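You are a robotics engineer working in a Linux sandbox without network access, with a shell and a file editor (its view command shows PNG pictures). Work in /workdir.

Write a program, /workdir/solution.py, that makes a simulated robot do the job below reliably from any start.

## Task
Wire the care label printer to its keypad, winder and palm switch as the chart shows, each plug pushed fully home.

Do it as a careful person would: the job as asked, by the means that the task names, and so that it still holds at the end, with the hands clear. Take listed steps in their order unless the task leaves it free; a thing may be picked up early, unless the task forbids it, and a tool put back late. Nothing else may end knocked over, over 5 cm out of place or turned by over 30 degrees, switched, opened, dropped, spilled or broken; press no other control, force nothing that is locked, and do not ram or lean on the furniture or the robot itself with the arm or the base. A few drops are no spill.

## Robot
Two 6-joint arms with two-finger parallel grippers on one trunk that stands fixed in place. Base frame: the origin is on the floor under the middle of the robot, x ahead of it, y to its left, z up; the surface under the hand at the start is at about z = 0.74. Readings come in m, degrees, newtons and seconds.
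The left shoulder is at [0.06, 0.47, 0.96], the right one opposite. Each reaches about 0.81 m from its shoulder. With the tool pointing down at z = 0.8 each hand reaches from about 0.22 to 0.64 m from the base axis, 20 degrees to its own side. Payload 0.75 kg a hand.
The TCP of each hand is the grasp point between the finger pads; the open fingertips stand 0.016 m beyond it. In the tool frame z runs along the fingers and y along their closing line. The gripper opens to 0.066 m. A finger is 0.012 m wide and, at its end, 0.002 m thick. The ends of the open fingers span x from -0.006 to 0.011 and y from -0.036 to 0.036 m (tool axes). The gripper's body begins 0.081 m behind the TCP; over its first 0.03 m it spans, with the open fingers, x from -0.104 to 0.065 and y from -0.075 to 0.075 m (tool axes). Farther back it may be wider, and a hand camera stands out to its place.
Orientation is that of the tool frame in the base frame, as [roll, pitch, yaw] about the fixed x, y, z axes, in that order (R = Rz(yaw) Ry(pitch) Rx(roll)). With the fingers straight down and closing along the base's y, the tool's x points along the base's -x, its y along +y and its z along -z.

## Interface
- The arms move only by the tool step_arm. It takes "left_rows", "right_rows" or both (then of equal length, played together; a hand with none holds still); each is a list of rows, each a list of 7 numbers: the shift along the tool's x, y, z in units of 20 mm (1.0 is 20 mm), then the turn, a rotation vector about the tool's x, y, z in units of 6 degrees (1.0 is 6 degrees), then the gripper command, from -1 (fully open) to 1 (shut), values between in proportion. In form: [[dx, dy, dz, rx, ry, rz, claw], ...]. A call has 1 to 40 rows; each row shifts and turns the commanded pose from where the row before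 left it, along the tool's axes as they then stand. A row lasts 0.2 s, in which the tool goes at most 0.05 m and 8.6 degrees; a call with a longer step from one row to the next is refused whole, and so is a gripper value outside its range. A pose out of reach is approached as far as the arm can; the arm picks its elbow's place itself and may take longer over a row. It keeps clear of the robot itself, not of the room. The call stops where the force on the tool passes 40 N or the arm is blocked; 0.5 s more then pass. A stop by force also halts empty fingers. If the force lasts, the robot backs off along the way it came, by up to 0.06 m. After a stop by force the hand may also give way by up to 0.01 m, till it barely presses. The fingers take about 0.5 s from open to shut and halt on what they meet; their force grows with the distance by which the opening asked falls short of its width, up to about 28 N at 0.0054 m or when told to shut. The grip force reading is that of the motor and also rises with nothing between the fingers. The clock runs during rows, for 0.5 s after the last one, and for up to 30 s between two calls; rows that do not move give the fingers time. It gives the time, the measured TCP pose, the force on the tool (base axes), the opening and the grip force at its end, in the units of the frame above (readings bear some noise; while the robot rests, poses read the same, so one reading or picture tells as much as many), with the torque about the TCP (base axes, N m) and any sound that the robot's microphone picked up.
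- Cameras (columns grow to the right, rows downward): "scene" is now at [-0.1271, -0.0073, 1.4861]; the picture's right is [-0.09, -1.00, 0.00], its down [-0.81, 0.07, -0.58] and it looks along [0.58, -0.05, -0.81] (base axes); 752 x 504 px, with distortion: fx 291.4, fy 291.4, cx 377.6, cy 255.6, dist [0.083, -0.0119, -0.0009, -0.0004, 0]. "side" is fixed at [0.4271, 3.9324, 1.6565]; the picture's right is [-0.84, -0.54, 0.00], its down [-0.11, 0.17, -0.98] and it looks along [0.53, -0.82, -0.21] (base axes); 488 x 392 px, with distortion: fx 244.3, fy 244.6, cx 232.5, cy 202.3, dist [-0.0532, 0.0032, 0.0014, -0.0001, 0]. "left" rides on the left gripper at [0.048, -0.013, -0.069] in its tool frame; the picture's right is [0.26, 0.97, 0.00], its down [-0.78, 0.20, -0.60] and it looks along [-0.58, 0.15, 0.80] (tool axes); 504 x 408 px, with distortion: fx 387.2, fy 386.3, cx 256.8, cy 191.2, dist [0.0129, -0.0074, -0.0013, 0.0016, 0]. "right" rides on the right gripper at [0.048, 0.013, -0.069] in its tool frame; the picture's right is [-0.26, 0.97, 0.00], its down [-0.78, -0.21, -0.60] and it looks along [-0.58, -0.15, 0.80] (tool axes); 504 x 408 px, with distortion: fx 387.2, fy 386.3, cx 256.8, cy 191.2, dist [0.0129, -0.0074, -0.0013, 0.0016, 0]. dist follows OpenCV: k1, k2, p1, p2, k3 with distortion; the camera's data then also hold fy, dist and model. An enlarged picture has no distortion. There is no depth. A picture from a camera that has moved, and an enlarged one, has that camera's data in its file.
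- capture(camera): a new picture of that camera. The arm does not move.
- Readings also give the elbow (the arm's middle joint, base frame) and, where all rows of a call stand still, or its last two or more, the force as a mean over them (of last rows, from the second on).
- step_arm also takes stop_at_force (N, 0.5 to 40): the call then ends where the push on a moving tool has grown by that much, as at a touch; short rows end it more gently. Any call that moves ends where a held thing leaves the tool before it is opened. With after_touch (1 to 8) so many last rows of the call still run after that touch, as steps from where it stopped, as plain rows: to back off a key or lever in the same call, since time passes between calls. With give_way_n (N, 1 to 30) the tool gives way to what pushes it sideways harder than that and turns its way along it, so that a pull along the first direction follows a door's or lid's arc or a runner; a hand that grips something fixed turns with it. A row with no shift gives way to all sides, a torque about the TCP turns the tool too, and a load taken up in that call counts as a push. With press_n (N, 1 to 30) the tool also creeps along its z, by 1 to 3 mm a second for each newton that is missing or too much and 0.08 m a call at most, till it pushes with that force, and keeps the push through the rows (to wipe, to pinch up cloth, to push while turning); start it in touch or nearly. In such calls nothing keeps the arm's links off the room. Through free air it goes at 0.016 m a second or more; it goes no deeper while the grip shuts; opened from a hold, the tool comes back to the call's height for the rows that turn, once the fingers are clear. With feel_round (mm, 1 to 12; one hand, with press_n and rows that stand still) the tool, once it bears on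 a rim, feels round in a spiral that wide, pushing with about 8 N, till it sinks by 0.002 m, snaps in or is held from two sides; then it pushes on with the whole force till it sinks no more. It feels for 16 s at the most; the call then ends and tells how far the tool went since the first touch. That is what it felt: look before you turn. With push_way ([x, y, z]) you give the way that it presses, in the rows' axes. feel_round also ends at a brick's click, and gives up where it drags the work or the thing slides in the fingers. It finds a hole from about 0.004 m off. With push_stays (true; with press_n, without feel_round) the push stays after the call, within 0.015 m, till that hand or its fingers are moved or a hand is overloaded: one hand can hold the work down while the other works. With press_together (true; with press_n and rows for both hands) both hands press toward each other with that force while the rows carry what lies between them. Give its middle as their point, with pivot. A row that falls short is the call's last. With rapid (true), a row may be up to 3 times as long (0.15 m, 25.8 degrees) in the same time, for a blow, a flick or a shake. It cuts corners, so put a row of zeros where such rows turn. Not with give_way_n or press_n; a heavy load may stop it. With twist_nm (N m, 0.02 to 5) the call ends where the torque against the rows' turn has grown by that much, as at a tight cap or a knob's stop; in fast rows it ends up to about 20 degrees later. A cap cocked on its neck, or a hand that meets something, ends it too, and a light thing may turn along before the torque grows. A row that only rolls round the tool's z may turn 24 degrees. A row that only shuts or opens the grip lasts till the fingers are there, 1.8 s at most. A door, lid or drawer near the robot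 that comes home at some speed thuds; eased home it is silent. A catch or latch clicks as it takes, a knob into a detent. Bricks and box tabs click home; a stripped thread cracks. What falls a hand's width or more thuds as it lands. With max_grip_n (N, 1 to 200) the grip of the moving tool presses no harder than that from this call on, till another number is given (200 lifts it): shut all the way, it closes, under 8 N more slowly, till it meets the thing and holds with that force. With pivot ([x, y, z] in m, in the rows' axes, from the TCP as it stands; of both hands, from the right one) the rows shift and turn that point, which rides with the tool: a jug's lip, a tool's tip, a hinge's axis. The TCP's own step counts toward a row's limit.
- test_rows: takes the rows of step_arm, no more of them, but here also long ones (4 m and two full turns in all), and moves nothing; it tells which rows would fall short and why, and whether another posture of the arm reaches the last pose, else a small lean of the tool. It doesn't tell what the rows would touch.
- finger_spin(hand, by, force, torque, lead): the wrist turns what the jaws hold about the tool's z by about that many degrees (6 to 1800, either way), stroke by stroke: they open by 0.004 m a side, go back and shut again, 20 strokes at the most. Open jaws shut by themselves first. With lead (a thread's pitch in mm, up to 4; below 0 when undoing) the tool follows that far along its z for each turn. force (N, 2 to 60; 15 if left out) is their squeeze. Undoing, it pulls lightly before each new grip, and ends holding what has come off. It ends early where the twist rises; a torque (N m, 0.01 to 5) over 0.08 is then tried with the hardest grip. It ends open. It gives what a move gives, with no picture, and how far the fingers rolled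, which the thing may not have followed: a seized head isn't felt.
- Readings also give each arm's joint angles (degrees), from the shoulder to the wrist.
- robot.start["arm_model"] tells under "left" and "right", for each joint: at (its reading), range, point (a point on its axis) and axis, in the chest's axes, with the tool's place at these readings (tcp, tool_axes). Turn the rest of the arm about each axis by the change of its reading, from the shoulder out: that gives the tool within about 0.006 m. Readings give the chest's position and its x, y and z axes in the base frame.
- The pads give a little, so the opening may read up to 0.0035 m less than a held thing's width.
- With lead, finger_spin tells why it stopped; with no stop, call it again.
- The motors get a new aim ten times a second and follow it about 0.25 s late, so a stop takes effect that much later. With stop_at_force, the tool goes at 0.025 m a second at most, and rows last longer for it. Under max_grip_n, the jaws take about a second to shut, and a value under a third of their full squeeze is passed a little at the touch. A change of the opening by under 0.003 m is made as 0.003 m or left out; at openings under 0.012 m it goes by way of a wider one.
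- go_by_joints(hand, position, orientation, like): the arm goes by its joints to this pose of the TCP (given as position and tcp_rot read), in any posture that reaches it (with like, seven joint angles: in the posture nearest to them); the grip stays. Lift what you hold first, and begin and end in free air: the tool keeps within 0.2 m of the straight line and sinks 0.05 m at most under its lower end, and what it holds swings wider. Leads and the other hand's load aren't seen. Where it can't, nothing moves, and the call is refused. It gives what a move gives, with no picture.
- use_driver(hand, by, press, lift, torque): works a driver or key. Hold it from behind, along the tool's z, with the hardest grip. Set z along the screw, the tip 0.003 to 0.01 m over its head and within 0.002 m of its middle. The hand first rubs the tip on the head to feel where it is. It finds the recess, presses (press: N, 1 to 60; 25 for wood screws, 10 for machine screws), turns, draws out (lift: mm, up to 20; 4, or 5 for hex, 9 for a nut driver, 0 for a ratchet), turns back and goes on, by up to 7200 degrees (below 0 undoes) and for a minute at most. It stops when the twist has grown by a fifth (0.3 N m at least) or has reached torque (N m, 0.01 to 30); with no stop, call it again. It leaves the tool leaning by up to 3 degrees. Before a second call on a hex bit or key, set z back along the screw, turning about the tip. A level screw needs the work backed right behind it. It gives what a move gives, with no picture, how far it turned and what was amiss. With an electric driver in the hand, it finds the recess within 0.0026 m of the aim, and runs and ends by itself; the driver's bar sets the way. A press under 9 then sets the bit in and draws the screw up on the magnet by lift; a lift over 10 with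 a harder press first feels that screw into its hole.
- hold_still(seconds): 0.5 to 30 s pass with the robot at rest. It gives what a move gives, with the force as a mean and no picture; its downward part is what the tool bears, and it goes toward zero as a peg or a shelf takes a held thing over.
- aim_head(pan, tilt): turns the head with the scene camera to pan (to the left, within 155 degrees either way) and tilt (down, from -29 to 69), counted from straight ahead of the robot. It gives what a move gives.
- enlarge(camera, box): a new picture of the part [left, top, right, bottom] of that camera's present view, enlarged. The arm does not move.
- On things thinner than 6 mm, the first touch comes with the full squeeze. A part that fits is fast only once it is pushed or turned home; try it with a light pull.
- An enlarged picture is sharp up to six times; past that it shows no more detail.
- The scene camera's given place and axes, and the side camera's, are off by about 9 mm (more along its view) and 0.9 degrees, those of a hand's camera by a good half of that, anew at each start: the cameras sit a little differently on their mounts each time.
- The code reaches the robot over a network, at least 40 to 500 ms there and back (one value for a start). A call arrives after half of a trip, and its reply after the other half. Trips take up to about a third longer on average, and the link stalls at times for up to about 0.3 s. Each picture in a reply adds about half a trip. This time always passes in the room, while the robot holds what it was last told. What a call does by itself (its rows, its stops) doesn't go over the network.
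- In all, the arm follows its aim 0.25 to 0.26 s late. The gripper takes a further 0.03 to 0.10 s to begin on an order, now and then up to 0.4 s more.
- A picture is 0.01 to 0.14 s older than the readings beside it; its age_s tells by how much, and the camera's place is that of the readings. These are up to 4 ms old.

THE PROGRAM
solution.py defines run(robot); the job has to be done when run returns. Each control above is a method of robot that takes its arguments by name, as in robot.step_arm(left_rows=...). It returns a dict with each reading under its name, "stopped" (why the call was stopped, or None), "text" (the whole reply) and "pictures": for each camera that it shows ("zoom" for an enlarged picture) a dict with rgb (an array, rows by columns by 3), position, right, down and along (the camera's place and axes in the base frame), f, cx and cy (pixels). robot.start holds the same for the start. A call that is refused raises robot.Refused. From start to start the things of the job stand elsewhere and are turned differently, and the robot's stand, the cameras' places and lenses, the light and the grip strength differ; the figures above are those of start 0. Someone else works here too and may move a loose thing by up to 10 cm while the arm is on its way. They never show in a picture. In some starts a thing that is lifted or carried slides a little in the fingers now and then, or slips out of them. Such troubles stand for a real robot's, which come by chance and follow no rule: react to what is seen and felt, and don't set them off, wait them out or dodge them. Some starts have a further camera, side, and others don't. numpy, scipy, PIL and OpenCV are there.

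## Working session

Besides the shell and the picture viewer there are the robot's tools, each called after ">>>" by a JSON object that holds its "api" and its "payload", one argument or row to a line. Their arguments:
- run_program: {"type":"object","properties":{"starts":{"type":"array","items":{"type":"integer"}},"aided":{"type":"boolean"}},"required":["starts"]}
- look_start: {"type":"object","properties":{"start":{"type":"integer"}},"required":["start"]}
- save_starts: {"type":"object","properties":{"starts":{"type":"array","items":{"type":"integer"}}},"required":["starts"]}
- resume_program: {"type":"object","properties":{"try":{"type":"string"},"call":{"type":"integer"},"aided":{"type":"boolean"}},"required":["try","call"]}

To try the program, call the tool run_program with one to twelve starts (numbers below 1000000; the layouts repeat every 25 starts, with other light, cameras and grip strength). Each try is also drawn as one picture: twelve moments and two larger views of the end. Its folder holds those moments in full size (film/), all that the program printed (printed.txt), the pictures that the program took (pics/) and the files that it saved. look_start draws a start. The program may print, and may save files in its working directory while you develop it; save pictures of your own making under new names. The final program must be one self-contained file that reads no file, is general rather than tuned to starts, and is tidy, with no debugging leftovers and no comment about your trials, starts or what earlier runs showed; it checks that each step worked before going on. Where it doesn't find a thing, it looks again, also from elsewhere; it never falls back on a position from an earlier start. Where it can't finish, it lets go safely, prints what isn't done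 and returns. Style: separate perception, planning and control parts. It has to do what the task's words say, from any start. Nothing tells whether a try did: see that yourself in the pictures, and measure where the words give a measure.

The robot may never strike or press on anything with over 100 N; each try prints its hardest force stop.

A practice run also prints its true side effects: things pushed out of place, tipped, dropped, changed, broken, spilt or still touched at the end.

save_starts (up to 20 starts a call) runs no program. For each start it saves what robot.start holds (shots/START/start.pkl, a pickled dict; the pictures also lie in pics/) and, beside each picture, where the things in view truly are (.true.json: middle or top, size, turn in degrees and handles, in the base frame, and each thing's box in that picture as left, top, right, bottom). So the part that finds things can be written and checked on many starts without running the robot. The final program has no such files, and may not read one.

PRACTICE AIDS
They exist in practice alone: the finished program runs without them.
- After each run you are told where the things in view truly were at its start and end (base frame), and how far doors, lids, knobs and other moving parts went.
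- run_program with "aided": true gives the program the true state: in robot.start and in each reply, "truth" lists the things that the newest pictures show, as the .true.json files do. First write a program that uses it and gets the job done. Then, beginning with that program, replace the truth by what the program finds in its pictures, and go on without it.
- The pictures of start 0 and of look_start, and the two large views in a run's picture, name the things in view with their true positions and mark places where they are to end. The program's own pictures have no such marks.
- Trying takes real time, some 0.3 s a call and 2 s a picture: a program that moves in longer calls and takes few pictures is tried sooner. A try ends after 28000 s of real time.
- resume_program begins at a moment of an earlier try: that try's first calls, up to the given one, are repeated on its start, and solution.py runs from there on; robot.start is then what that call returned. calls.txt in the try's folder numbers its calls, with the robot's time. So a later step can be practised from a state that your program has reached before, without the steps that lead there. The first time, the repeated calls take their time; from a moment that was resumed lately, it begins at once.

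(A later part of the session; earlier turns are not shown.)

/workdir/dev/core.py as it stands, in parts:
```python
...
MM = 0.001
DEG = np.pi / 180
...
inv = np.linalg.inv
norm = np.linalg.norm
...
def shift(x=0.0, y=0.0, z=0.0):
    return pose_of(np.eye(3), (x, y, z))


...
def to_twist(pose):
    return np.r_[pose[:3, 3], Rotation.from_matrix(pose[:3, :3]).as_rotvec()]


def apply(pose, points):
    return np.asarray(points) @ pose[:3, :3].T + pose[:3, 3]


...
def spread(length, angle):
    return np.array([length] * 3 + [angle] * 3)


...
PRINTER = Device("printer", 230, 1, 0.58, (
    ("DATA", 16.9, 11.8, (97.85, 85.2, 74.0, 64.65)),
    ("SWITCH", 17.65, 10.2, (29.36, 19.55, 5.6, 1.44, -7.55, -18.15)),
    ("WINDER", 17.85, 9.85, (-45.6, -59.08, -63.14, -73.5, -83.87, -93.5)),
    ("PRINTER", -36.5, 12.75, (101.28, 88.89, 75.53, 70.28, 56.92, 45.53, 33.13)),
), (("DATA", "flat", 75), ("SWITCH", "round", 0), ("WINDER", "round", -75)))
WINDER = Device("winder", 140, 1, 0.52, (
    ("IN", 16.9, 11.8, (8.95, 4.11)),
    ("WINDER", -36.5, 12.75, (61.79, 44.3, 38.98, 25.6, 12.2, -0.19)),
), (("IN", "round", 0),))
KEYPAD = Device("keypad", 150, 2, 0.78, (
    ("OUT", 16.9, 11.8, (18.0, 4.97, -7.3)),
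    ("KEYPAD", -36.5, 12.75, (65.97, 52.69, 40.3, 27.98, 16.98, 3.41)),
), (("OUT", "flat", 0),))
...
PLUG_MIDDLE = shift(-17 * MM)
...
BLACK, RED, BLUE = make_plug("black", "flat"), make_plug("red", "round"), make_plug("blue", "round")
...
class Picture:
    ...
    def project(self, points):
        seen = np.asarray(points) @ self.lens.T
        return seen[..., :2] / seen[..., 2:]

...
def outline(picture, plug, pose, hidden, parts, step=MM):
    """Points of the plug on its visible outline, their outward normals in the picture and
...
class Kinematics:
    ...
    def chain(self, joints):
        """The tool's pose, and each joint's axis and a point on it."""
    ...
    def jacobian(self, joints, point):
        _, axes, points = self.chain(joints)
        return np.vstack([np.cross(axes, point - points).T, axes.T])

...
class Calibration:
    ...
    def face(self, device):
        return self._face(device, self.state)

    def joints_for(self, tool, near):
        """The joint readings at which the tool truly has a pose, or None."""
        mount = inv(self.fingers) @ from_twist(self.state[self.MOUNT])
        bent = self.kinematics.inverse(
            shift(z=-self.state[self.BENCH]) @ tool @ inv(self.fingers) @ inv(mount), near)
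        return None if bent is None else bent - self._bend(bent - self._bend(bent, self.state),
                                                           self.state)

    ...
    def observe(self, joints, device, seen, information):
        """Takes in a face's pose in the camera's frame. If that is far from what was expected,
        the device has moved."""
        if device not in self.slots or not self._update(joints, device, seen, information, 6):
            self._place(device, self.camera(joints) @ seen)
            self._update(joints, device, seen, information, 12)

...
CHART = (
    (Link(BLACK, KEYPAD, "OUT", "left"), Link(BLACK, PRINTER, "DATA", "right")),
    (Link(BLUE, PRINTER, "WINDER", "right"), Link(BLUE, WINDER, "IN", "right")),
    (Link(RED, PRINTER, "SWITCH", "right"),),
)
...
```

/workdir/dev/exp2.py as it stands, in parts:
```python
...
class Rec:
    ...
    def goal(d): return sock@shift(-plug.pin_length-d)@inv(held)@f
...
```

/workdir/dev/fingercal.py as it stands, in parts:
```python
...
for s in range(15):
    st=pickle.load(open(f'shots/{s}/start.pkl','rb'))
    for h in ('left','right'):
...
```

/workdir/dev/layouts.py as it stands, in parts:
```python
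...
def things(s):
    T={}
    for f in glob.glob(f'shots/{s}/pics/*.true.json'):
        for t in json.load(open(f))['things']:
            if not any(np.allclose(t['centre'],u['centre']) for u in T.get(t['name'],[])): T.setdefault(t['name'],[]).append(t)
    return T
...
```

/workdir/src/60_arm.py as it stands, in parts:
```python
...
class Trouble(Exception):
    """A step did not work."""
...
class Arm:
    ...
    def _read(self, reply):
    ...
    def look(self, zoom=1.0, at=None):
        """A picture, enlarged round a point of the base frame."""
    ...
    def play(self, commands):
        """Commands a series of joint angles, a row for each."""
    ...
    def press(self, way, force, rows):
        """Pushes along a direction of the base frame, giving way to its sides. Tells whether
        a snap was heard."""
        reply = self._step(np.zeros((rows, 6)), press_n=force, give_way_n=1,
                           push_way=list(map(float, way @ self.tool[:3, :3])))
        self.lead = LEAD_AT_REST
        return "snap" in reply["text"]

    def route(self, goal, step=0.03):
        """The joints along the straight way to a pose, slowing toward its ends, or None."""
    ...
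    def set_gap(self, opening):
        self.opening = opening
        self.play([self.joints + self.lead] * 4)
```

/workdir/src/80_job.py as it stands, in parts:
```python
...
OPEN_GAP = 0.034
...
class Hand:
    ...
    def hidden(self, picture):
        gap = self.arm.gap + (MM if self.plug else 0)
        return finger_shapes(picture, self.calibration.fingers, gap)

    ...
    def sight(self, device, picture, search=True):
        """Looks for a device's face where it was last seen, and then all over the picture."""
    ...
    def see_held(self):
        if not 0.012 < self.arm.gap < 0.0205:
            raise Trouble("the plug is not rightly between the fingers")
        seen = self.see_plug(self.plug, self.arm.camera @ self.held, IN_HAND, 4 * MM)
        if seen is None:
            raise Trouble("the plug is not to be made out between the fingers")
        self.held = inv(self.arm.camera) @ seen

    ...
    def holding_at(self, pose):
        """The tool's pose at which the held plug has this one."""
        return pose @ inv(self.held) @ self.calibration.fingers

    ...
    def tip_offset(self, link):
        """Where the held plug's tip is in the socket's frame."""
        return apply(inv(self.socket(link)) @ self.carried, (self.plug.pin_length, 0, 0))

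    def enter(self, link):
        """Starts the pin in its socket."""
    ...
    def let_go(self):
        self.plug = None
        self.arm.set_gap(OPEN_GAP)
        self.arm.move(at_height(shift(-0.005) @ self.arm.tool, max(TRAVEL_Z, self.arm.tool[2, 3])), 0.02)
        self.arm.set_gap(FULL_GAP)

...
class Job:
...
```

```bash
cd /workdir && cat src/60_arm.py src/70_planning.py
```

```text
# ======================================================================================
# Control: one arm with its gripper and camera
# ======================================================================================

class Trouble(Exception):
    """A step did not work."""


LEAD_AT_REST = np.array([0, 0.6, -0.25, 0, 0, 0]) * DEG   # with the command on the reading


def between(start, goal, share):
    step = to_twist(inv(start) @ goal)
    return start @ from_twist(step * share)


class Arm:
    """Moves the tool to true poses. The joints trail their command by their friction, so the
    command is made to lead each joint in the direction that it has to go."""

    def __init__(self, robot, side):
        self.robot, self.side = robot, side
        start = robot.start
        chest = pose_of(np.eye(3), np.round(start["chest position"], 3))
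        self.kinematics = Kinematics(start["arm_model"][side], chest)
        self._read(start)
        view = start["pictures"][side]
        axes = Rotation.from_matrix(np.transpose([view["right"], view["down"], view["along"]]))
        camera = pose_of(axes.as_matrix(), view["position"])
        self.calibration = Calibration(self.kinematics,
                                       inv(camera) @ self.kinematics.forward(self.joints))
        self.view_size = np.array(np.shape(view["rgb"])[1::-1])
        self.view_lens = view["f"], np.array([view["cx"], view["cy"]])
        self.lead = np.zeros(6)     # by how much the command is ahead of the joints
        self.opening = FULL_GAP
        self.working_joints = np.array([-35 * OUTWARD[side], 20, 100, 0, 45, -35 * OUTWARD[side]]) * DEG

    def _read(self, reply):
        side = self.side
        rotation = Rotation.from_euler("xyz", reply[side + "_tcp_rot"], degrees=True).as_matrix()
        rounded = np.radians(reply[side + "_joint angles"])[Kinematics.USED]
        exact = self.kinematics.inverse(pose_of(rotation, reply[side + "_position"]), rounded)
        self.joints = rounded if exact is None else exact
        self.gap = reply[side + "_finger_gap"]
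        self.force = np.array(reply[side + "_ft_force"])

    @property
    def camera(self):
        return self.calibration.camera(self.joints)

    @property
    def tool(self):
        return self.camera @ self.calibration.fingers

    def look(self, zoom=1.0, at=None):
        """A picture, enlarged round a point of the base frame."""
        middle = self.view_size / 2
        if at is not None:
            point = apply(inv(self.camera), at)
            middle = self.view_lens[0] * point[:2] / point[2] + self.view_lens[1]
        half = self.view_size / 2 / zoom
        middle = np.clip(middle, half, self.view_size - half)
        box = [int(round(edge)) for edge in np.r_[middle - half, middle + half]]
        return Picture(self.robot.enlarge(camera=self.side, box=box)["pictures"]["zoom"])

    def friction(self, joints):
        """By how much each joint trails a slowly moving command."""
        shoulder = np.clip(0.48 + 0.0105 * joints[1] / DEG, 0.35, 1.1)
        return np.array([0.15, shoulder, 0.43, 0.18, 0.25, 0.22]) * DEG

    def _step(self, steps, **options):
        claw = 1 - 2 * self.opening / FULL_GAP
        rows = [[*map(float, step / spread(0.02, 6 * DEG)), claw] for step in steps]
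        reply = self.robot.step_arm(**{self.side + "_rows": rows}, **options)
        self._read(reply)
        return reply

    def play(self, commands):
        """Commands a series of joint angles, a row for each."""
        poses = [self.kinematics.forward(q) for q in [self.joints + self.lead, *commands]]
        steps = []
        for before, pose in zip(poses, poses[1:]):
            way = to_twist(inv(before) @ pose)
            parts = 1 + int(max(norm(way[:3]) / 0.045, norm(way[3:]) / (8 * DEG)))
            steps += [way / parts] * parts
        for first in range(0, len(steps), 40):
            stopped = self._step(steps[first:first + 40])["stopped"]
            if stopped:
                self.lead = LEAD_AT_REST
                raise Trouble(f"the {self.side} arm {stopped}")
        self.lead = commands[-1] - self.joints

    def press(self, way, force, rows):
        """Pushes along a direction of the base frame, giving way to its sides. Tells whether
        a snap was heard."""
        reply = self._step(np.zeros((rows, 6)), press_n=force, give_way_n=1,
                           push_way=list(map(float, way @ self.tool[:3, :3])))
        self.lead = LEAD_AT_REST
        return "snap" in reply["text"]

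    def route(self, goal, step=0.03):
        """The joints along the straight way to a pose, slowing toward its ends, or None."""
        start, joints = self.tool, [self.joints]
        way = to_twist(inv(start) @ goal)
        count = int(min(38, np.ceil(1.5 * max(norm(way[:3]) / step, norm(way[3:]) / (6 * DEG)))))
        for share in np.linspace(0, 1, max(count, 2) + 1)[1:]:
            pose = between(start, goal, share * share * (3 - 2 * share))
            joints.append(self.calibration.joints_for(pose, joints[-1]))
            if joints[-1] is None:
                return None
        return np.array(joints)

    def move(self, goal, step=0.03):
        route = self.route(goal, step)
        if route is None:
            raise Trouble(f"the {self.side} hand cannot reach a pose")
        lead, commands = self.lead, []
        for before, joints in zip(route, route[1:]):
            friction = self.friction(joints)
            lead = np.clip(lead + 30 * (joints - before), -friction, friction)
            commands.append(joints + lead)
        self.play(commands + commands[-1:])
        running = np.abs(route[-1] - route[len(route) // 2]) > 1.0 * DEG
        self.lead = np.where(running, lead, self.lead)

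    def settle(self, goal, point, within, tries=12):
        """Brings a point of the tool to `within` (along each of the base's axes) of where it
        is at the goal. The wrist, which moves by jerks, is used only for larger turns."""
        for count in range(tries):
            tool = self.tool
            here = apply(tool, point)
            error = apply(goal, point) - here
            tilt = to_twist(goal @ inv(tool))[3:]
            upright = norm(tilt) < 1.2 * DEG
            if upright and np.all(np.abs(error) < within):
                return count
            slope = self.kinematics.jacobian(self.joints, here)
            if upright:
                step = np.r_[np.linalg.solve(slope[:3, :3], error), 0, 0, 0]
                step[np.abs(step) * norm(slope[:3], axis=0) < 0.4 * np.min(within)] = 0
            else:
                step = np.linalg.solve(slope.T @ slope + 1e-4 * np.eye(6),
                                       slope.T @ np.r_[error, tilt])
            way, friction = np.sign(step), self.friction(self.joints)
            lead = way * np.maximum(way * self.lead, 0.8 * friction)
            command = self.joints + step + np.where(step == 0, self.lead, lead)
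            self.play(np.linspace(self.joints + self.lead, command, 3)[1:])
        return tries

    def set_gap(self, opening):
        self.opening = opening
        self.play([self.joints + self.lead] * 4)


# ======================================================================================
# Planning: what goes where, and the hand's poses for it
# ======================================================================================

@dataclass(frozen=True, eq=False)
class Link:
    """One plug, the socket that the chart gives it and the hand on that side."""
    plug: Plug
    device: Device
    label: str
    side: str

    def __str__(self):
        return f"{self.plug.colour} plug in {self.label} of the {self.device.name}"


# The chart, lead by lead; a lead's left socket comes first.
CHART = (
    (Link(BLACK, KEYPAD, "OUT", "left"), Link(BLACK, PRINTER, "DATA", "right")),
    (Link(BLUE, PRINTER, "WINDER", "right"), Link(BLUE, WINDER, "IN", "right")),
    (Link(RED, PRINTER, "SWITCH", "right"),),
)

OUTWARD = {"left": 1, "right": -1}
GRIP_POINT = np.array([2.3, 0, 12.3]) * MM   # in the tool's frame: the middle of a held plug
CARRY_Z = BENCH_Z + 0.075
TRAVEL_Z = BENCH_Z + 0.12


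def upright(pitch):
    """The tool pointing down and, by `pitch` degrees, ahead."""
    return turn(y=np.pi - pitch * DEG)


def grip_at(pitch):
    """The tool's pose in the frame of the plug that it holds."""
    return PLUG_MIDDLE @ upright(pitch) @ shift(*-GRIP_POINT)


def at_height(pose, z):
    return shift(z=z - pose[2, 3]) @ pose


def parking(side):
    return level((0.33, 0.36 * OUTWARD[side], BENCH_Z + 0.26), 0) @ upright(5)


def view_of(arm, target, yaw, pitch, distance):
    """The tool's pose from which its camera looks at a point."""
    camera = inv(arm.calibration.fingers)
    return level(target, yaw) @ upright(pitch) @ shift(*-camera[:3, 3] - distance * camera[:3, 2])


def ease(arm, poses):
    """How far, in degrees, the arm stays from being stretched and its wrist from being
    straight in all these poses of the tool; below 0 where it can't take one well."""
    worst = 0.0
    for pose in poses:
        joints = arm.calibration.joints_for(pose, arm.working_joints)
        if joints is None:
            return -np.inf
        worst = min(worst, joints[2] / DEG - 50, joints[4] / DEG - 18)
    return worst + 25


def choose_grip(arm, plug_poses):
    """The grip with which the arm best holds a plug in all these poses, or None."""
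    def merit(pitch):
        tools = [pose @ grip_at(pitch) for pose in plug_poses]
        return ease(arm, tools + [at_height(tool, TRAVEL_Z) for tool in tools])

    pitch = max(range(12, 45, 4), key=lambda pitch: merit(pitch) - 0.5 * abs(pitch - 20))
    return grip_at(pitch) if merit(pitch) > 0 else None


def in_order(links, sockets, plugs):
    """A lead's links, the one first that leaves the lead most slack to its other plug."""
    if len(links) != 2 or len(plugs) != 2:
        return links
    boots = [[apply(pose, (-0.046, 0, 0)) for pose in poses] for poses in (sockets, plugs)]
    spans = [norm(boots[0][k] - boots[1][1 - k]) for k in (0, 1)]
    return links if spans[0] <= spans[1] else links[::-1]


def clear_of(faces, pose, goal, reach):
    """The two poses drawn back so far that a tip `reach` ahead of them passes in front of
    the devices on the way from one to the other."""
    ends = np.array([apply(p, (reach, 0, 0)) for p in (pose, goal)])
    tips = np.linspace(*ends, 20)
    back = 0.0
    for device, face in faces.items():
        local = apply(inv(face), tips)
        before = np.abs(local[:, 1]) < device.width / 2 * MM + 0.025
        back = max(back, np.max(local[before, 0] + 0.012, initial=0))
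    return shift(-back) @ pose, shift(-back) @ goal
```

```bash
cd /workdir && cat src/80_job.py dev/debug.py dev/common.py dev/exp5.py dev/build.sh dev/layouts.py dev/mont.py
```

```text
# ======================================================================================
# The job
# ======================================================================================

OPEN_GAP = 0.034
IN_HAND = np.array([2 * MM, 0.7 * MM, 2 * MM, 2 * DEG, 4 * DEG, 2 * DEG])
IN_SOCKET = np.array([10 * MM, 0.7 * MM, 0.5 * MM, 2 * DEG, 1.5 * DEG, 1.5 * DEG])
HOME_WITHIN = 1.2 * MM
TRIES = 6


def note(*things):
    pass


class Hand:
    """An arm with what it does by sight: finding faces and plugs, and handling a plug."""

    FINDERS = {device: FaceFinder(device) for device in (PRINTER, WINDER, KEYPAD)}

    def __init__(self, robot, side):
        self.arm = Arm(robot, side)
        self.calibration = self.arm.calibration
        self.plug = None    # the plug in the fingers
        self.held = None    # its pose in the camera's frame

    # ---- seeing

    def hidden(self, picture):
        gap = self.arm.gap + (MM if self.plug else 0)
        return finger_shapes(picture, self.calibration.fingers, gap)

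    def find_fingers(self):
        arm = self.arm
        for x, y in ((0.36, 0.25), (0.33, 0.35), (0.4, 0.15)):
            arm.move(view_of(arm, (x, y * OUTWARD[arm.side], BENCH_Z), 0, -10, 0.3))
            views = []
            for opening in (0.04, FULL_GAP):
                arm.set_gap(opening)
                views.append((arm.look(), arm.gap))
            fingers, share = fit_fingers(views, self.calibration.fingers)
            note("fingers", share, inv(self.calibration.fingers) @ fingers)
            if share > 0.6:
                self.calibration.fingers = fingers
                return
        raise Trouble(f"the {arm.side} camera does not make out its fingers")

    def sight(self, device, picture, search=True):
        """Looks for a device's face where it was last seen, and then all over the picture."""
        arm, finder = self.arm, self.FINDERS[device]

        def guesses():
            if device in self.calibration.slots:
                yield inv(arm.camera) @ self.calibration.face(device), 3
            if search:
                ray = arm.camera[:3, 2]
                ahead = arm.camera[:3, 3] + ray * (0.53 - arm.camera[0, 3]) / ray[0]
                around = np.array([*ahead[:2], BENCH_Z + SOCKET_HEIGHT])
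                for guess in finder.search(picture, arm.camera, around, np.arange(-0.12, 0.121, 0.02),
                                           np.arange(-45, 46, 9) * DEG)[:4]:
                    yield guess, 6

        for guess, marks in guesses():
            fit = finder.fit(picture, guess, spread(0.01, 5 * DEG), (6, 3, 1.2, 0.8))
            if fit and fit[2] >= marks:
                note("sight", device.name, fit[2], inv(guess) @ fit[0])
                self.calibration.observe(arm.joints, device, *fit[:2])
                return True
        note("no sight", device.name)
        return False

    def find_device(self, device, places):
        """Looks along the bench for a device, and then at its face from near by."""
        arm = self.arm
        for pitch, y in itertools.product((20, 8), places):
            goal = view_of(arm, (0.53, y, BENCH_Z + SOCKET_HEIGHT), 0, pitch, 0.28)
            if ease(arm, [goal]) > 0:
                self.travel(goal)
                if self.sight(device, arm.look()):
                    break
        else:
            raise Trouble(f"the {device.name} is not to be seen")
        for yaw, pitch in ((-10, 10), (12, 25)):
            face = self.calibration.face(device)
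            goal = view_of(arm, face[:3, 3], heading(face) + yaw * DEG, pitch, 0.2)
            if ease(arm, [goal]) > 0:
                self.travel(goal)
                self.sight(device, arm.look())

    def socket(self, link):
        return self.calibration.face(link.device) @ link.device.socket(link.label)

    def see_plug(self, plug, pose, doubt, search):
        """A plug's pose in the base frame, from a close look where it is thought to be."""
        arm = self.arm
        picture = arm.look(1.4, apply(pose, (-0.012, 0, 0)))
        seen, share = fit_plug(picture, plug, inv(arm.camera) @ pose, doubt, self.hidden(picture),
                               search)
        note("plug", share, inv(pose) @ arm.camera @ seen, picture, plug, seen, self)
        return arm.camera @ seen if share > 0.6 else None

    def see_held(self):
        if not 0.012 < self.arm.gap < 0.0205:
            raise Trouble("the plug is not rightly between the fingers")
        seen = self.see_plug(self.plug, self.arm.camera @ self.held, IN_HAND, 4 * MM)
        if seen is None:
            raise Trouble("the plug is not to be made out between the fingers")
        self.held = inv(self.arm.camera) @ seen

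    # ---- moving

    def travel(self, goal):
        """Goes to a pose over whatever lies on the bench."""
        arm = self.arm
        if norm(goal[:2, 3] - arm.tool[:2, 3]) > 0.04:
            if arm.tool[2, 3] < TRAVEL_Z - 0.015:
                arm.move(at_height(arm.tool, TRAVEL_Z))
            if goal[2, 3] < TRAVEL_Z - 0.015:
                arm.move(at_height(goal, TRAVEL_Z))
        arm.move(goal)

    def holding_at(self, pose):
        """The tool's pose at which the held plug has this one."""
        return pose @ inv(self.held) @ self.calibration.fingers

    @property
    def carried(self):
        return self.arm.camera @ self.held

    def take(self, plug, pose, grip, on_bench):
        """Comes down on a plug, looking again at each stage, and shuts the fingers on it."""
        arm = self.arm
        self.travel(shift(z=0.055) @ pose @ grip)
        arm.set_gap(OPEN_GAP)
        for height in (0.02, 0.002):
            pose = self.see_plug(plug, pose, ON_BENCH, 10 * MM)
            if pose is None:
                raise Trouble("the plug is no longer where it was")
            pose = as_it_lies(pose) if on_bench else pose
            arm.move(shift(z=height) @ pose @ grip, 0.015)
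        note("settle", arm.settle(pose @ grip, GRIP_POINT, np.array([1.5, 1.5, 1.0]) * MM))
        seen = self.see_plug(plug, pose, ON_BENCH, 6 * MM)
        if seen is None or norm((inv(pose) @ seen)[:2, 3]) > 4 * MM:
            raise Trouble("the plug is not between the open fingers")
        self.plug, self.held = plug, inv(arm.camera) @ seen
        arm.set_gap(0)
        self.see_held()

    def bring(self, link):
        """Carries the held plug to just before its socket and lines it up."""
        arm, tip = self.arm, self.plug.pin_length
        faces = {device: self.calibration.face(device) for device in self.calibration.slots}
        lifted = at_height(self.carried, CARRY_Z)
        over = at_height(self.socket(link) @ shift(-tip - 0.02), CARRY_Z)
        arm.move(self.holding_at(lifted), 0.02)
        for pose in clear_of(faces, lifted, over, tip):
            if norm(to_twist(inv(self.carried) @ pose)[:3]) > 8 * MM:
                arm.move(self.holding_at(pose), 0.02)
        self.see_held()
        for distance in (0.02, 0.007):
            arm.move(self.holding_at(self.socket(link) @ shift(-tip - distance)), 0.01)
            if not self.sight(link.device, arm.look(), search=False):
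                raise Trouble(f"the {link.device.name} is no longer where it was")
            self.see_held()

    def tip_offset(self, link):
        """Where the held plug's tip is in the socket's frame."""
        return apply(inv(self.socket(link)) @ self.carried, (self.plug.pin_length, 0, 0))

    def enter(self, link):
        """Starts the pin in its socket."""
        arm, tip = self.arm, self.plug.pin_length
        point = apply(inv(self.calibration.fingers) @ self.held, (tip, 0, 0))
        goal = self.holding_at(self.socket(link) @ shift(-tip - 0.003))
        arm.move(goal, 0.003)
        note("settle", arm.settle(goal, point, np.array([1.5, 0.6, 0.6]) * MM),
             inv(self.socket(link)) @ self.carried @ shift(tip))
        arm.move(self.holding_at(self.socket(link) @ shift(-tip / 2)), 0.003)
        note("entered", inv(self.socket(link)) @ self.carried @ shift(tip), arm.force)

    def push_home(self, link):
        for force in (8, 11, 14, 17, 20, 23):
            snapped = self.arm.press(self.socket(link)[:3, 0], force, 6)
            note("press", force, snapped, inv(self.socket(link)) @ self.carried @ shift(self.plug.pin_length), self.arm.force)
            if snapped:
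                return
        raise Trouble("the plug does not go home")

    def let_go(self):
        self.plug = None
        self.arm.set_gap(OPEN_GAP)
        self.arm.move(at_height(shift(-0.005) @ self.arm.tool, max(TRAVEL_Z, self.arm.tool[2, 3])), 0.02)
        self.arm.set_gap(FULL_GAP)

    def inspect(self, link):
        """Looks at a socket. Gives the pose of the plug in it, or None if it is empty."""
        arm = self.arm
        socket = self.socket(link)
        self.travel(view_of(arm, apply(socket, (-0.01, 0, 0)), heading(socket), 12, 0.15))
        if not self.sight(link.device, arm.look()):
            raise Trouble(f"the {link.device.name} is no longer where it was")
        return self.see_plug(link.plug, self.socket(link) @ shift(-link.plug.pin_length / 3), IN_SOCKET, 0.02)


def as_it_lies(pose):
    middle = (pose @ PLUG_MIDDLE)[:3, 3]
    return lying_at(*middle[:2], heading(pose))


class Job:
    def __init__(self, robot):
        self.hands = {side: Hand(robot, side) for side in OUTWARD}
        self.done = set()

    def use(self, side):
        """A hand, once the other one is out of its way."""
        for other, hand in self.hands.items():
            if other != side and norm(hand.arm.tool[:3, 3] - parking(other)[:3, 3]) > 0.03:
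                hand.travel(parking(other))
        return self.hands[side]

    def prepare(self):
        hand = self.use("left")
        hand.find_fingers()
        hand.find_device(KEYPAD, (0.1, 0.22, 0.0))
        hand = self.use("right")
        hand.find_fingers()
        hand.find_device(WINDER, (-0.37, -0.49, -0.25))
        hand.find_device(PRINTER, (-0.14, -0.02, -0.26))

    def survey(self, plug, count, near):
        """Up to `count` loose plugs of a kind, from left to right; the search starts at y = `near`."""
        found = []
        for x, pitch in ((0.38, -10), (0.3, -18)):
            for y in sorted((0.26, 0.12, -0.05, -0.2, -0.35), key=lambda y: abs(y - near)):
                hand = self.use("left" if y > 0 else "right")
                arm = hand.arm
                hand.travel(view_of(arm, (x, y, BENCH_Z), 0, pitch, 0.3))
                picture = arm.look()
                for pose, share in find_plugs(picture, arm.camera, plug, hand.hidden(picture)):
                    note("found", share, pose, picture, plug, inv(arm.camera) @ pose, hand)
                    seated = [self.hands[link.side].socket(link) for link in self.done if link.plug is plug]
                    if all(norm(pose[:2, 3] - other[:2, 3]) > 0.02 for other in found) and all(
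                            norm(np.cross(other[:3, 3] - arm.camera[:3, 3], (pose[:3, 3] - arm.camera[:3, 3]) / norm(pose[:3, 3] - arm.camera[:3, 3]))) > 0.015 for other in seated):
                        found.append(as_it_lies(pose))
                if len(found) >= count:
                    return sorted(found, key=lambda pose: -pose[1, 3])
        return sorted(found, key=lambda pose: -pose[1, 3])

    def connect(self, link, lead):
        for _ in range(TRIES):
            hand = self.use(link.side)
            try:
                pose = hand.inspect(link)
                socket = hand.socket(link)
                note("inspect", link, None if pose is None else inv(socket) @ pose)
                if pose is not None and (inv(socket) @ pose)[0, 3] > -HOME_WITHIN:
                    self.done.add(link)
                    return
                if pose is None:
                    open_links = [other for other in lead if other not in self.done]
                    plugs = self.survey(link.plug, len(open_links), socket[1, 3])
                    if not plugs:
                        raise Trouble("no loose plug is to be seen")
                    pose = plugs[0 if link is lead[0] else -1]
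                    hand = self.use(link.side)
                    grip = choose_grip(hand.arm, [pose, socket])
                    if grip is None:
                        raise Trouble("the plug lies out of reach")
                    hand.take(link.plug, pose, grip, True)
                    hand.bring(link)
                    hand.enter(link)
                else:
                    hand.take(link.plug, pose, choose_grip(hand.arm, [socket]), False)
                hand.push_home(link)
                hand.let_go()
            except Trouble as trouble:
                print(f"{link}: {trouble}")
                hand.let_go()
                return

    def run(self):
        self.prepare()
        for lead in CHART:
            sockets = [self.hands[link.side].socket(link) for link in lead]
            plugs = self.survey(lead[0].plug, 2, sockets[0][1, 3]) if len(lead) == 2 else []
            for link in in_order(lead, sockets, plugs):
                self.connect(link, lead)
        for side, hand in self.hands.items():
            hand.travel(parking(side))
        for link in itertools.chain(*CHART):
            print("done:" if link in self.done else "NOT done:", link)


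def run(robot):
    Job(robot).run()


# ---- development only
import pickle, os
np.set_printoptions(precision=1, suppress=True, linewidth=220)
class Rec:
    def __init__(s, robot):
        s.robot=robot;s.start=robot.start;s.Refused=robot.Refused;s.n=0;s.last=robot.start;s.truth=None
    def __getattr__(s,name):
        def f(**kw):
            r=getattr(s.robot,name)(**kw);s.n+=1
            if name!='enlarge':
                s.last=r
                for l in r['text'].split('\n'):
                    if l.startswith('heard') or 'fell short' in l or 'short' in l: note('   ',l)
            if r.get('truth'): s.truth=r['truth']
            return r
        return f
REC=None;LOG=None;SHOTS=[]
def note(*things):
    out=[];things=list(things)
    if len(things)>4 and isinstance(things[-4],Picture):
        P,plug,pose,hand=things[-4:];things=things[:-4]
        im=cv2.resize(np.uint8(P.rgb)[...,::-1].copy(),None,fx=2,fy=2,interpolation=cv2.INTER_CUBIC);hid=hand.hidden(P)
        for h in hid: cv2.polylines(im,[np.int32(h*2+.5)],True,(255,0,255),1)
        try:
            for u in P.project(apply(pose,outline(P,plug,pose,hid,('body','boot','pin'))[0])): cv2.circle(im,tuple(int(round(a*2+.5)) for a in u),1,(0,255,0),-1)
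        except Exception as e: pass
        os.makedirs('dbg',exist_ok=True);cv2.imwrite(f'dbg/{REC.n:03d}.jpg',im)
        SHOTS.append(dict(n=REC.n,tag=things[0],share=things[1],rgb=np.uint8(P.rgb),f=P.f,cx=P.lens[0,2],cy=P.lens[1,2],colour=plug.colour,pose=pose,camera=hand.arm.camera,fingers=hand.calibration.fingers,gap=hand.arm.gap,held=hand.plug is not None,truth=REC.truth,faces={d.name:hand.calibration.face(d) for d in hand.calibration.slots}))
    for t in things:
        if isinstance(t,np.ndarray) and t.shape==(4,4): t=to_twist(t)/spread(MM,DEG)
        if isinstance(t,float): t=round(t,2)
        out.append(str(t))
    LOG.write(f'{REC.n} {REC.last["time"]} '+' '.join(out)+'\n');LOG.flush()
_print=print
def print(*a): _print(*a);note('PRINT',*a)
_run=run
def run(robot):
    global REC,LOG
    REC=Rec(robot);LOG=open('log.txt','w')
    try: _run(REC)
    finally: pickle.dump(SHOTS,open('shots.pkl','wb'))


import pickle
np.set_printoptions(precision=2, suppress=True, linewidth=220)
class Rec:
    def __init__(s, robot):
        s.robot=robot;s.start=robot.start;s.Refused=robot.Refused;s.n=0;s.last=robot.start;s.pics=[];s.extra={}
    def __getattr__(s,name):
        def f(**kw):
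            r=getattr(s.robot,name)(**kw);s.n+=1
            if name!='enlarge': s.last=r
            else: s.zoom=r
            return r
        return f
def tw(p): return to_twist(p)/spread(MM,DEG)
def upright(pitch): return turn(y=np.pi-pitch*DEG)
def viewing(arm,target,yaw,pitch,dist):
    cam=inv(arm.calibration.fingers)
    R=level(target,yaw*DEG)@upright(pitch)
    return R@shift(*(-cam[:3,3]-cam[:3,2]*dist))
GRIP_POINT=np.array([2.3,0,12.3])*MM
def grasp_of(pitch): return PLUG_MIDDLE@upright(pitch)@shift(*-GRIP_POINT)
FIND={d:FaceFinder(d) for d in (PRINTER,WINDER,KEYPAD)}
def sight(arm,dev,P=None):
    c=arm.calibration;P=P or arm.look()
    if dev in c.slots:
        g=[inv(arm.camera)@c.face(dev)]
    else:
        g=FIND[dev].search(P,arm.camera,np.array([.53,arm.camera[1,3],.78]),np.arange(-.08,.081,.02),np.radians(np.arange(-36,37,9)))[:4]
    for gg in g:
        r=FIND[dev].fit(P,gg,spread(.01,5*DEG),(6,3,1.2,.8))
        if r and r[2]>=4:
            if dev not in c.slots: c.place(dev,arm.camera@r[0])
            pre=tw(inv(inv(arm.camera)@c.face(dev))@r[0])
            s=c.observe(arm.joints,dev,r[0],r[1])
            print(' sight',dev.name,r[2],pre,round(s,1),'face',c.face(dev)[:3,3]*1000,heading(c.face(dev))/DEG);return True
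    print(' no sight',dev.name)
def save(P,arm,name,plug=None,pose=None):
    im=np.uint8(P.rgb)[...,::-1].copy();im=cv2.resize(im,None,fx=2,fy=2,interpolation=cv2.INTER_CUBIC)
    hid=finger_shapes(P,arm.calibration.fingers,arm.gap)
    for h in hid: cv2.polylines(im,[np.int32(h*2+.5)],True,(255,0,255),1)
    if plug:
        for u in P.project(apply(pose,outline(P,plug,pose,hid,('body','boot','pin'))[0])): cv2.circle(im,tuple(int(round(a*2+.5)) for a in u),1,(0,255,0),-1)
    cv2.imwrite(name+'.png',im)

def restore(robot,path):
    state,cov,slots,f,lead,held,sock,start=pickle.load(open(path,'rb'))
    now=robot.start;rec=Rec(robot);rec.start=start
    a=Arm(rec,'right');c=a.calibration;c.state,c.covariance,c.fingers=state,cov,f
    c.slots={d:slots[d.name] for d in (PRINTER,WINDER,KEYPAD) if d.name in slots}
    a._read(now);a.lead=lead;a.opening=0;rec.last=now
    return rec,a,held,sock
def reporter(robot,a,held,sock,plug):
    def rep(tag):
        r=robot.last
        T=robot.enlarge(camera=a.side,box=[0,0,504,408]).get('truth',[])
        t=[x for x in T if x['name']==plug.colour+' plug' and x['centre'][2]>.77]+[x for x in T if 'printer' in x['name']]
        print(tag,tw(inv(sock)@a.camera@held@shift(plug.pin_length)),'F',sock[:3,:3].T@a.force,r[a.side+'_wrist_torque'],r['stopped'] or '',[(x['centre'],x['yaw'],x['tilt']) for x in t],[l for l in r['text'].split('\n') if not l.startswith(('left','right','time','chest','head','stopped'))] or '',r['time'])
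    return rep
def run(robot):
    robot,a,held,sock=restore(robot,'/workdir/runs/009_start1/st.pkl');rep=reporter(robot,a,held,sock,RED)
    rep('start')
    K=np.array([55,230,260,50,130,9.]);f=a.calibration.fingers
    for F in (2,4,6,8,10,12,14,16,18,20):
        d=(inv(sock)@a.camera@held)[0,3]
        q=a.calibration.joints_for(sock@shift(d)@inv(held)@f,a.joints)
        J=a.kinematics.jacobian(q,(a.camera@held@PLUG_MIDDLE)[:3,3]);way=np.r_[sock[:3,0],0,0,0]
        cmd=q+J.T@way*F/K+np.sign(np.linalg.solve(J,way))*a.friction(q)
        a.play(np.linspace(a.joints+a.lead,cmd,3)[[1,2,2,2]]);rep(F)
        if 'snap' in robot.last['text']: break
    save(a.look(1.5,(a.camera@held)[:3,3]),a,'end')
#!/bin/bash
# build.sh [extra files] -> solution.py ; dev/core.py always holds src/* alone
cd /workdir; cat src/*.py > dev/core.py; cat src/*.py "$@" > solution.py
import sys,pickle,json; sys.path.insert(0,'dev')
from core import *
np.set_printoptions(precision=0, suppress=True, linewidth=220)
import glob
def things(s):
    T={}
    for f in glob.glob(f'shots/{s}/pics/*.true.json'):
        for t in json.load(open(f))['things']:
            if not any(np.allclose(t['centre'],u['centre']) for u in T.get(t['name'],[])): T.setdefault(t['name'],[]).append(t)
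    return T
def face(t):
    a=np.radians(t['yaw']+90);return level((*t['centre'][:2],.785),a)@shift(-.06)
def plugpose(t,pl): return level(t['centre'],np.radians(t['yaw']+90))@shift((.046-pl.pin_length)/2)
if __name__=='__main__':
  for s in range(15):
    T=things(s)
    if any(len(T.get(k,[]))<n for k,n in (('label winder',1),('label keypad',1),('blue plug',2),('black plug',2),('palm switch',1))): print(s,{k:[t['centre'] for t in v] for k,v in T.items() if 'lead' not in k});continue
    P,W,K=face(T['care label printer'][0]),face(T['label winder'][0]),face(T['label keypad'][0])
    ps=T['palm switch'][0];c=apply(inv(W)@level(ps['centre'],np.radians(ps['yaw']+90)),[(x*.0375,y*.0375,0) for x in(-1,1) for y in(-1,1)])
    bl=sorted([plugpose(t,BLUE) for t in T['blue plug']],key=lambda p:-p[1,3]);bk=sorted([plugpose(t,BLACK) for t in T['black plug']],key=lambda p:-p[1,3])
    c2=apply(inv(bl[1])@level(ps['centre'],np.radians(ps['yaw']+90)),[(x*.0375,y*.0375,0) for x in(-1,1) for y in(-1,1)])
    boot=lambda p:apply(p,(-.046,0,0))
    d=lambda a,b:round(1000*norm(boot(a)-boot(b)))
    D=P@PRINTER.socket('DATA');Wi=P@PRINTER.socket('WINDER')
    def wr(p,sy,pitch=20): return round(1000*norm(apply(p@PLUG_MIDDLE@turn(y=np.pi-pitch*DEG),(0,0,-.212))-(.06,sy,.96)))
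    print(s,'palm vs IN: x',c[:,0].max()*1000//1,'y',c[:,1].max()*1000//1,'vs plug y',c2[:,1].max()*1000//1,'| black keypad first',d(K,bk[1]),'DATA first',d(D,bk[0]),'| blue printer first',d(Wi,bl[1]),'winder first',d(W,bl[0]),'| wrist DATA',wr(D,-.47),wr(D,-.47,32),'plug',wr(bk[1],-.47),'key',wr(K,.47),wr(bk[0],.47), 'tip gap',[round(1000*-apply(inv(f),apply(p,(pl.pin_length,0,0)))[0]) for f,p,pl in((K,bk[0],BLACK),(P,bk[1],BLACK),(P,bl[0],BLUE),(W,bl[1],BLUE))])
import sys,cv2,numpy as np,os
# usage: mont.py out cols files...   (ROT=1 turns by 180, SC=scale)
out=sys.argv[1];cols=int(sys.argv[2]);fs=sys.argv[3:]
sc=float(os.environ.get('SC',1))
ims=[]
for f in fs:
    im=cv2.imread(f)
    if os.environ.get('ROT'): im=im[::-1,::-1].copy()
    if sc!=1: im=cv2.resize(im,None,fx=sc,fy=sc,interpolation=cv2.INTER_AREA if sc<1 else cv2.INTER_CUBIC)
    cv2.putText(im,os.path.basename(f)[:-4],(3,14),0,0.5,(255,0,255),1)
    ims.append(im)
H=max(i.shape[0] for i in ims);W=max(i.shape[1] for i in ims)
n=-(-len(ims)//cols)
M=np.zeros((n*H,cols*W,3),np.uint8)
for k,i in enumerate(ims):
    M[k//cols*H:k//cols*H+i.shape[0],k%cols*W:k%cols*W+i.shape[1]]=i
cv2.imwrite(out,M)
```

View /workdir/start0/pics/000_scene.png

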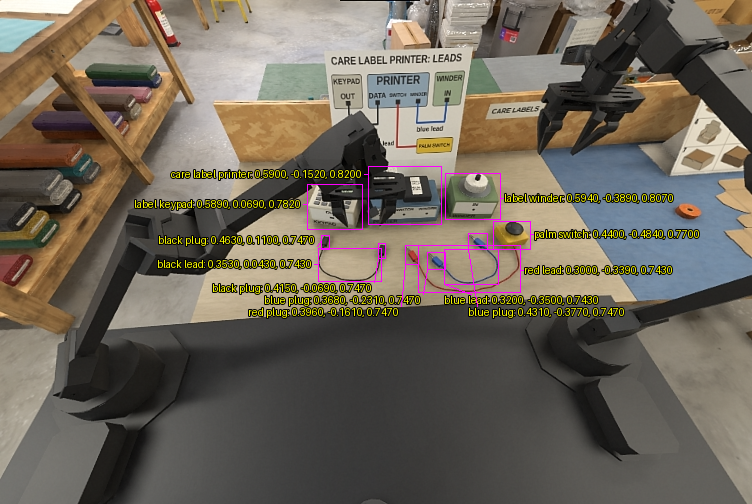

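```bash
cd /workdir && python3 - <<'EOF'
import re
s=open('src/60_arm.py').read()
a=s.index('    def press(self');b=s.index('    def route(self')
s=s[:a]+s[b:]
s=s.replace('''        self.force = np.array(reply[side + "_ft_force"])
''','''        self.force = np.array(reply[side + "_ft_force"])
        self.snapped = "snap" in reply.get("text", "")
''')
s=s.replace('''LEAD_AT_REST = np.array([0, 0.6, -0.25, 0, 0, 0]) * DEG   # with the command on the reading
''','''LEAD_AT_REST = np.array([0, 0.6, -0.25, 0, 0, 0]) * DEG   # with the command on the reading
STIFFNESS = np.array([55, 230, 260, 50, 130, 9])          # of the joints, N m a radian
''')
a=s.index('    def settle(self');b=s.index('    def set_gap(self')
s=s[:a]+'''    def nudge(self, step):
        """Turns the joints by small angles."""
        way, friction = np.sign(step), self.friction(self.joints)
        lead = way * np.maximum(way * self.lead, 0.8 * friction)
        command = self.joints + step + np.where(step == 0, self.lead, lead)
        before = self.joints, self.lead
        self.play(np.linspace(self.joints + self.lead, command, 3)[1:])
        note("nudge", self.side, *before, step, command, self.joints)

    def nudge_point(self, point, target, least):
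        """Takes a point of the tool toward a place near by, with the wrist at rest."""
        here = apply(self.tool, point)
        slope = self.kinematics.jacobian(self.joints, here)[:3, :3]
        step = np.linalg.solve(slope, target - here)
        step[np.abs(step) * norm(slope, axis=0) < least] = 0
        self.nudge(np.r_[step, 0, 0, 0])

    def settle(self, goal, point, within, tries=12):
        """Brings a point of the tool to `within` (along each of the base's axes) of where it
        is at the goal. The wrist, which moves by jerks, is used only for larger turns."""
        target = apply(goal, point)
        for count in range(tries):
            here = apply(self.tool, point)
            tilt = to_twist(goal @ inv(self.tool))[3:]
            if norm(tilt) > 1.2 * DEG:
                slope = self.kinematics.jacobian(self.joints, here)
                self.nudge(np.linalg.solve(slope.T @ slope + 1e-4 * np.eye(6),
                                           slope.T @ np.r_[target - here, tilt]))
            elif np.all(np.abs(target - here) < within):
                return count
            else:
                self.nudge_point(point, target, 0.4 * np.min(within))
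        return tries

    def push(self, pose, point, way, force):
        """Commands what makes the tool, standing at a pose, push with a force at one of its
        points: each joint is led by its share of the load and by its friction."""
        joints = self.calibration.joints_for(pose, self.joints)
        if joints is None:
            raise Trouble(f"the {self.side} hand cannot reach a pose")
        slope = self.kinematics.jacobian(joints, apply(pose, point))
        turning = np.sign(np.linalg.solve(slope, np.r_[way, 0, 0, 0]))
        command = joints + slope[:3].T @ way * force / STIFFNESS + turning * self.friction(joints)
        self.play(np.linspace(self.joints + self.lead, command, 3)[[1, 2, 2, 2]])

    def relax(self):
        """Takes the command back to the joints, so that the tool pushes no more."""
        self.play(np.linspace(self.joints + self.lead, self.joints, 4)[1:])

'''+s[b:]
open('src/60_arm.py','w').write(s)

s=open('src/80_job.py').read()
a=s.index('    def enter(self');b=s.index('    def let_go(self')
s=s[:a]+'''    def enter(self, link):
        """Starts the pin in its socket, by short pokes."""
        arm, tip = self.arm, self.plug.pin_length
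        note("STATE enter", link)
        for aside in np.array([0, 0, 0.6, -0.6, 1.2, -1.2]) * MM:
            socket = self.socket(link) @ shift(y=aside)
            point = apply(inv(self.calibration.fingers) @ self.held, (tip, 0, 0))
            count = arm.settle(self.holding_at(socket @ shift(-tip - 2 * MM)), point,
                               np.array([1.0, 0.5, 0.6]) * MM)
            note("settle", count, inv(self.socket(link)) @ self.carried @ shift(tip))
            for _ in range(3):
                arm.nudge_point(point, apply(socket, (3.5 * MM, 0, 0)), 0.2 * MM)
                note("poke", inv(self.socket(link)) @ self.carried @ shift(tip), arm.force)
                if self.tip_offset(link)[0] > 2.4 * MM:
                    return
            arm.nudge_point(point, apply(socket, (-4 * MM, 0, 0)), 0.2 * MM)
            self.see_held()
        raise Trouble("the pin does not find its socket")

    def push_home(self, link):
        arm, socket = self.arm, self.socket(link)
        note("STATE push", link)
        force = 1
        for _ in range(30):
            depth = (inv(socket) @ self.carried)[0, 3]
            point = (inv(self.calibration.fingers) @ self.held @ PLUG_MIDDLE)[:3, 3]
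            arm.push(self.holding_at(socket @ shift(depth + 1 * MM)), point, socket[:3, 0], force)
            note("push", force, arm.snapped, inv(socket) @ self.carried @ shift(self.plug.pin_length), arm.force)
            if arm.snapped:
                return
            now = (inv(socket) @ self.carried)[0, 3]
            if now > 8 * MM or force > 25:
                break
            if now - depth < 2.5 * MM:
                force += 2
        raise Trouble("the plug does not go home")

'''+s[b:]
s=s.replace('''        self.plug = None
        self.arm.set_gap(OPEN_GAP)
''','''        self.plug = None
        self.arm.relax()
        note("relaxed", self.arm.force)
        self.arm.set_gap(OPEN_GAP)
''')
s=s.replace('''            if not self.sight(link.device, arm.look(), search=False):
                raise Trouble(f"the {link.device.name} is no longer where it was")
            self.see_held()
''','''            if not self.glimpse(link.device) and distance > 0.01:
                raise Trouble(f"the {link.device.name} is no longer where it was")
            self.see_held()
''')
s=s.replace('''    def find_device(self''','''    def glimpse(self, device):
        """Takes in the little of a face that shows round a held plug."""
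        arm = self.arm
        guess = inv(arm.camera) @ self.calibration.face(device)
        fit = self.FINDERS[device].fit(arm.look(), guess, spread(4 * MM, 0.7 * DEG), (3, 1.2, 0.8))
        note("glimpse", device.name, fit and fit[2], inv(guess) @ fit[0] if fit else None)
        if not fit or fit[2] < 2:
            return False
        self.calibration.observe(arm.joints, device, *fit[:2])
        return True

    def find_device(self''')
open('src/80_job.py','w').write(s)
EOF
cat > dev/debug.py <<'EOF'
# ---- development only
import pickle, os
np.set_printoptions(precision=1, suppress=True, linewidth=220)
class Rec:
    def __init__(s, robot):
        s.robot=robot;s.start=robot.start;s.Refused=robot.Refused;s.n=0;s.last=robot.start;s.truth=None
    def __getattr__(s,name):
        def f(**kw):
            r=getattr(s.robot,name)(**kw);s.n+=1
            if name!='enlarge':
                s.last=r
                for l in r['text'].split('\n'):
                    if l.startswith('heard') or 'short' in l: note('   ',l)
                if r.get('stopped'): note('   stopped',r['stopped'])
            if r.get('truth'): s.truth=r['truth']
            return r
        return f
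REC=None;LOG=None;SHOTS=[];NUDGES=[];JOB=None
DEVS={d.name:d for d in (PRINTER,WINDER,KEYPAD)};PLUGS={p.colour:p for p in (BLACK,RED,BLUE)};LINKS=list(itertools.chain(*CHART))
def snapshot(link):
    S=dict(n=REC.n,link=LINKS.index(link),done=[LINKS.index(l) for l in JOB.done],hands={})
    for side,h in JOB.hands.items():
        a,c=h.arm,h.calibration
        S['hands'][side]=dict(plug=h.plug and h.plug.colour,held=h.held,lead=a.lead,opening=a.opening,state=c.state,cov=c.covariance,fingers=c.fingers,last=c.last_joints,slots={d.name:v for d,v in c.slots.items()})
    os.makedirs('snap',exist_ok=True);pickle.dump(S,open(f'snap/{REC.n}.pkl','wb'))
def restore(robot,tr,n):
    global REC,LOG,JOB
    S=pickle.load(open(f'/workdir/runs/{tr}/snap/{n}.pkl','rb'));now=robot.start
    REC=Rec(robot);REC.start=pickle.load(open(f'/workdir/runs/{tr}/start.pkl','rb'));REC.n=n;LOG=open('log.txt','w')
    pickle.dump(REC.start,open('start.pkl','wb'))
    JOB=Job(REC);JOB.done={LINKS[k] for k in S['done']}
    for side,h in JOB.hands.items():
        a,c,s=h.arm,h.calibration,S['hands'][side]
        h.plug=PLUGS.get(s['plug']);h.held=s['held'];a.lead=s['lead'];a.opening=s['opening'];c.state=s['state'];c.covariance=s['cov'];c.fingers=s['fingers'];c.last_joints=s['last'];c.slots={DEVS[k]:v for k,v in s['slots'].items()}
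        a._read(now)
    link=LINKS[S['link']]
    return JOB,JOB.hands[link.side],link
def truth(*names):
    return [(t['name'],t['centre'],t['yaw'],t['tilt']) for t in (REC.truth or []) if any(n in t['name'] for n in names)]
def note(*things):
    out=[];things=list(things)
    if things[0]=='nudge': NUDGES.append([REC.n]+things[1:]);return
    if str(things[0]).startswith('STATE'): snapshot(things[1])
    if len(things)>4 and isinstance(things[-4],Picture):
        P,plug,pose,hand=things[-4:];things=things[:-4]
        im=cv2.resize(np.uint8(P.rgb)[...,::-1].copy(),None,fx=2,fy=2,interpolation=cv2.INTER_CUBIC);hid=hand.hidden(P)
        for h in hid: cv2.polylines(im,[np.int32(h*2+.5)],True,(255,0,255),1)
        try:
            for u in P.project(apply(pose,outline(P,plug,pose,hid,('body','boot','pin'))[0])): cv2.circle(im,tuple(int(round(a*2+.5)) for a in u),1,(0,255,0),-1)
        except Exception as e: pass
        os.makedirs('dbg',exist_ok=True);cv2.imwrite(f'dbg/{REC.n:03d}.jpg',im)
        SHOTS.append(dict(n=REC.n,tag=things[0],share=things[1],rgb=np.uint8(P.rgb),f=P.f,cx=P.lens[0,2],cy=P.lens[1,2],colour=plug.colour,pose=pose,camera=hand.arm.camera,fingers=hand.calibration.fingers,gap=hand.arm.gap,held=hand.plug is not None,truth=REC.truth,faces={d.name:hand.calibration.face(d) for d in hand.calibration.slots}))
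    for t in things:
        if isinstance(t,np.ndarray) and t.shape==(4,4): t=to_twist(t)/spread(MM,DEG)
        if isinstance(t,float): t=round(t,2)
        out.append(str(t))
    LOG.write(f'{REC.n} {REC.last["time"]} '+' '.join(out)+'\n');LOG.flush()
_print=print
def print(*a): _print(*a);note('PRINT',*a)
def finish():
    pickle.dump(SHOTS,open('shots.pkl','wb'));pickle.dump(NUDGES,open('nudges.pkl','wb'))
def run(robot):
    global REC,LOG,JOB
    REC=Rec(robot);LOG=open('log.txt','w');pickle.dump(dict(robot.start),open('start.pkl','wb'))
    try:
        JOB=Job(REC);JOB.run()
    finally: finish()
EOF
dev/build.sh dev/debug.py && python3 -c "import solution"
```

```text
(no output)
```

>>> {"api": "run_program", "payload": {
  "starts": [1],
  "aided": true
}}

```text
start 1: the program ran to its end; ended at 477 s after 388 calls; force stops 0; side effects: none; picture: runs/014_start1/film.png
truly, at the start (base frame, m): black lead middle [0.351, 0.072, 0.743]; black plug middle [0.423, 0.178, 0.747], turned -80.0 degrees; black plug middle [0.455, -0.004, 0.747], turned -80.0 degrees; blue lead middle [0.358, -0.283, 0.743]; blue plug middle [0.441, -0.195, 0.747], turned -84.0 degrees; blue plug middle [0.457, -0.354, 0.747], turned -84.0 degrees; red lead middle [0.329, -0.295, 0.743]; red plug middle [0.434, -0.131, 0.747], turned -83.0 degrees; palm switch middle [0.454, -0.456, 0.77], turned -83.0 degrees; label winder middle [0.58, -0.387, 0.807], turned -88.0 degrees; label keypad middle [0.566, 0.081, 0.782], turned -96.0 degrees; care label printer middle [0.586, -0.145, 0.82], turned -85.0 degrees
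truly, at the end (base frame, m): black lead middle [0.428, 0.002, 0.775]; black plug middle [0.505, 0.108, 0.786], turned -95.0 degrees; black plug middle [0.512, -0.098, 0.785], turned -79.0 degrees; blue lead middle [0.443, -0.328, 0.764]; blue plug middle [0.549, -0.244, 0.785], turned -76.0 degrees; blue plug middle [0.52, -0.397, 0.78], turned -83.0 degrees; red lead middle [0.37, -0.309, 0.752]; red plug middle [0.531, -0.172, 0.785], turned -75.0 degrees; palm switch middle [0.454, -0.456, 0.77], turned -83.0 degrees; label winder middle [0.611, -0.39, 0.807], turned -86.0 degrees; care label printer middle [0.608, -0.152, 0.82], turned -75.0 degrees; label keypad middle [0.585, 0.089, 0.782], turned -108.0 degrees
black plug in OUT of the keypad: the plug does not go home
blue plug in WINDER of the printer: the plug does not go home
blue plug in IN of the winder: the plug does not go home
red plug in SWITCH of the printer: the plug does not go home
NOT done: black plug in OUT of the keypad
done: black plug in DATA of the printer
NOT done: blue plug in WINDER of the printer
NOT done: blue plug in IN of the winder
NOT done: red plug in SWITCH of the printer
```

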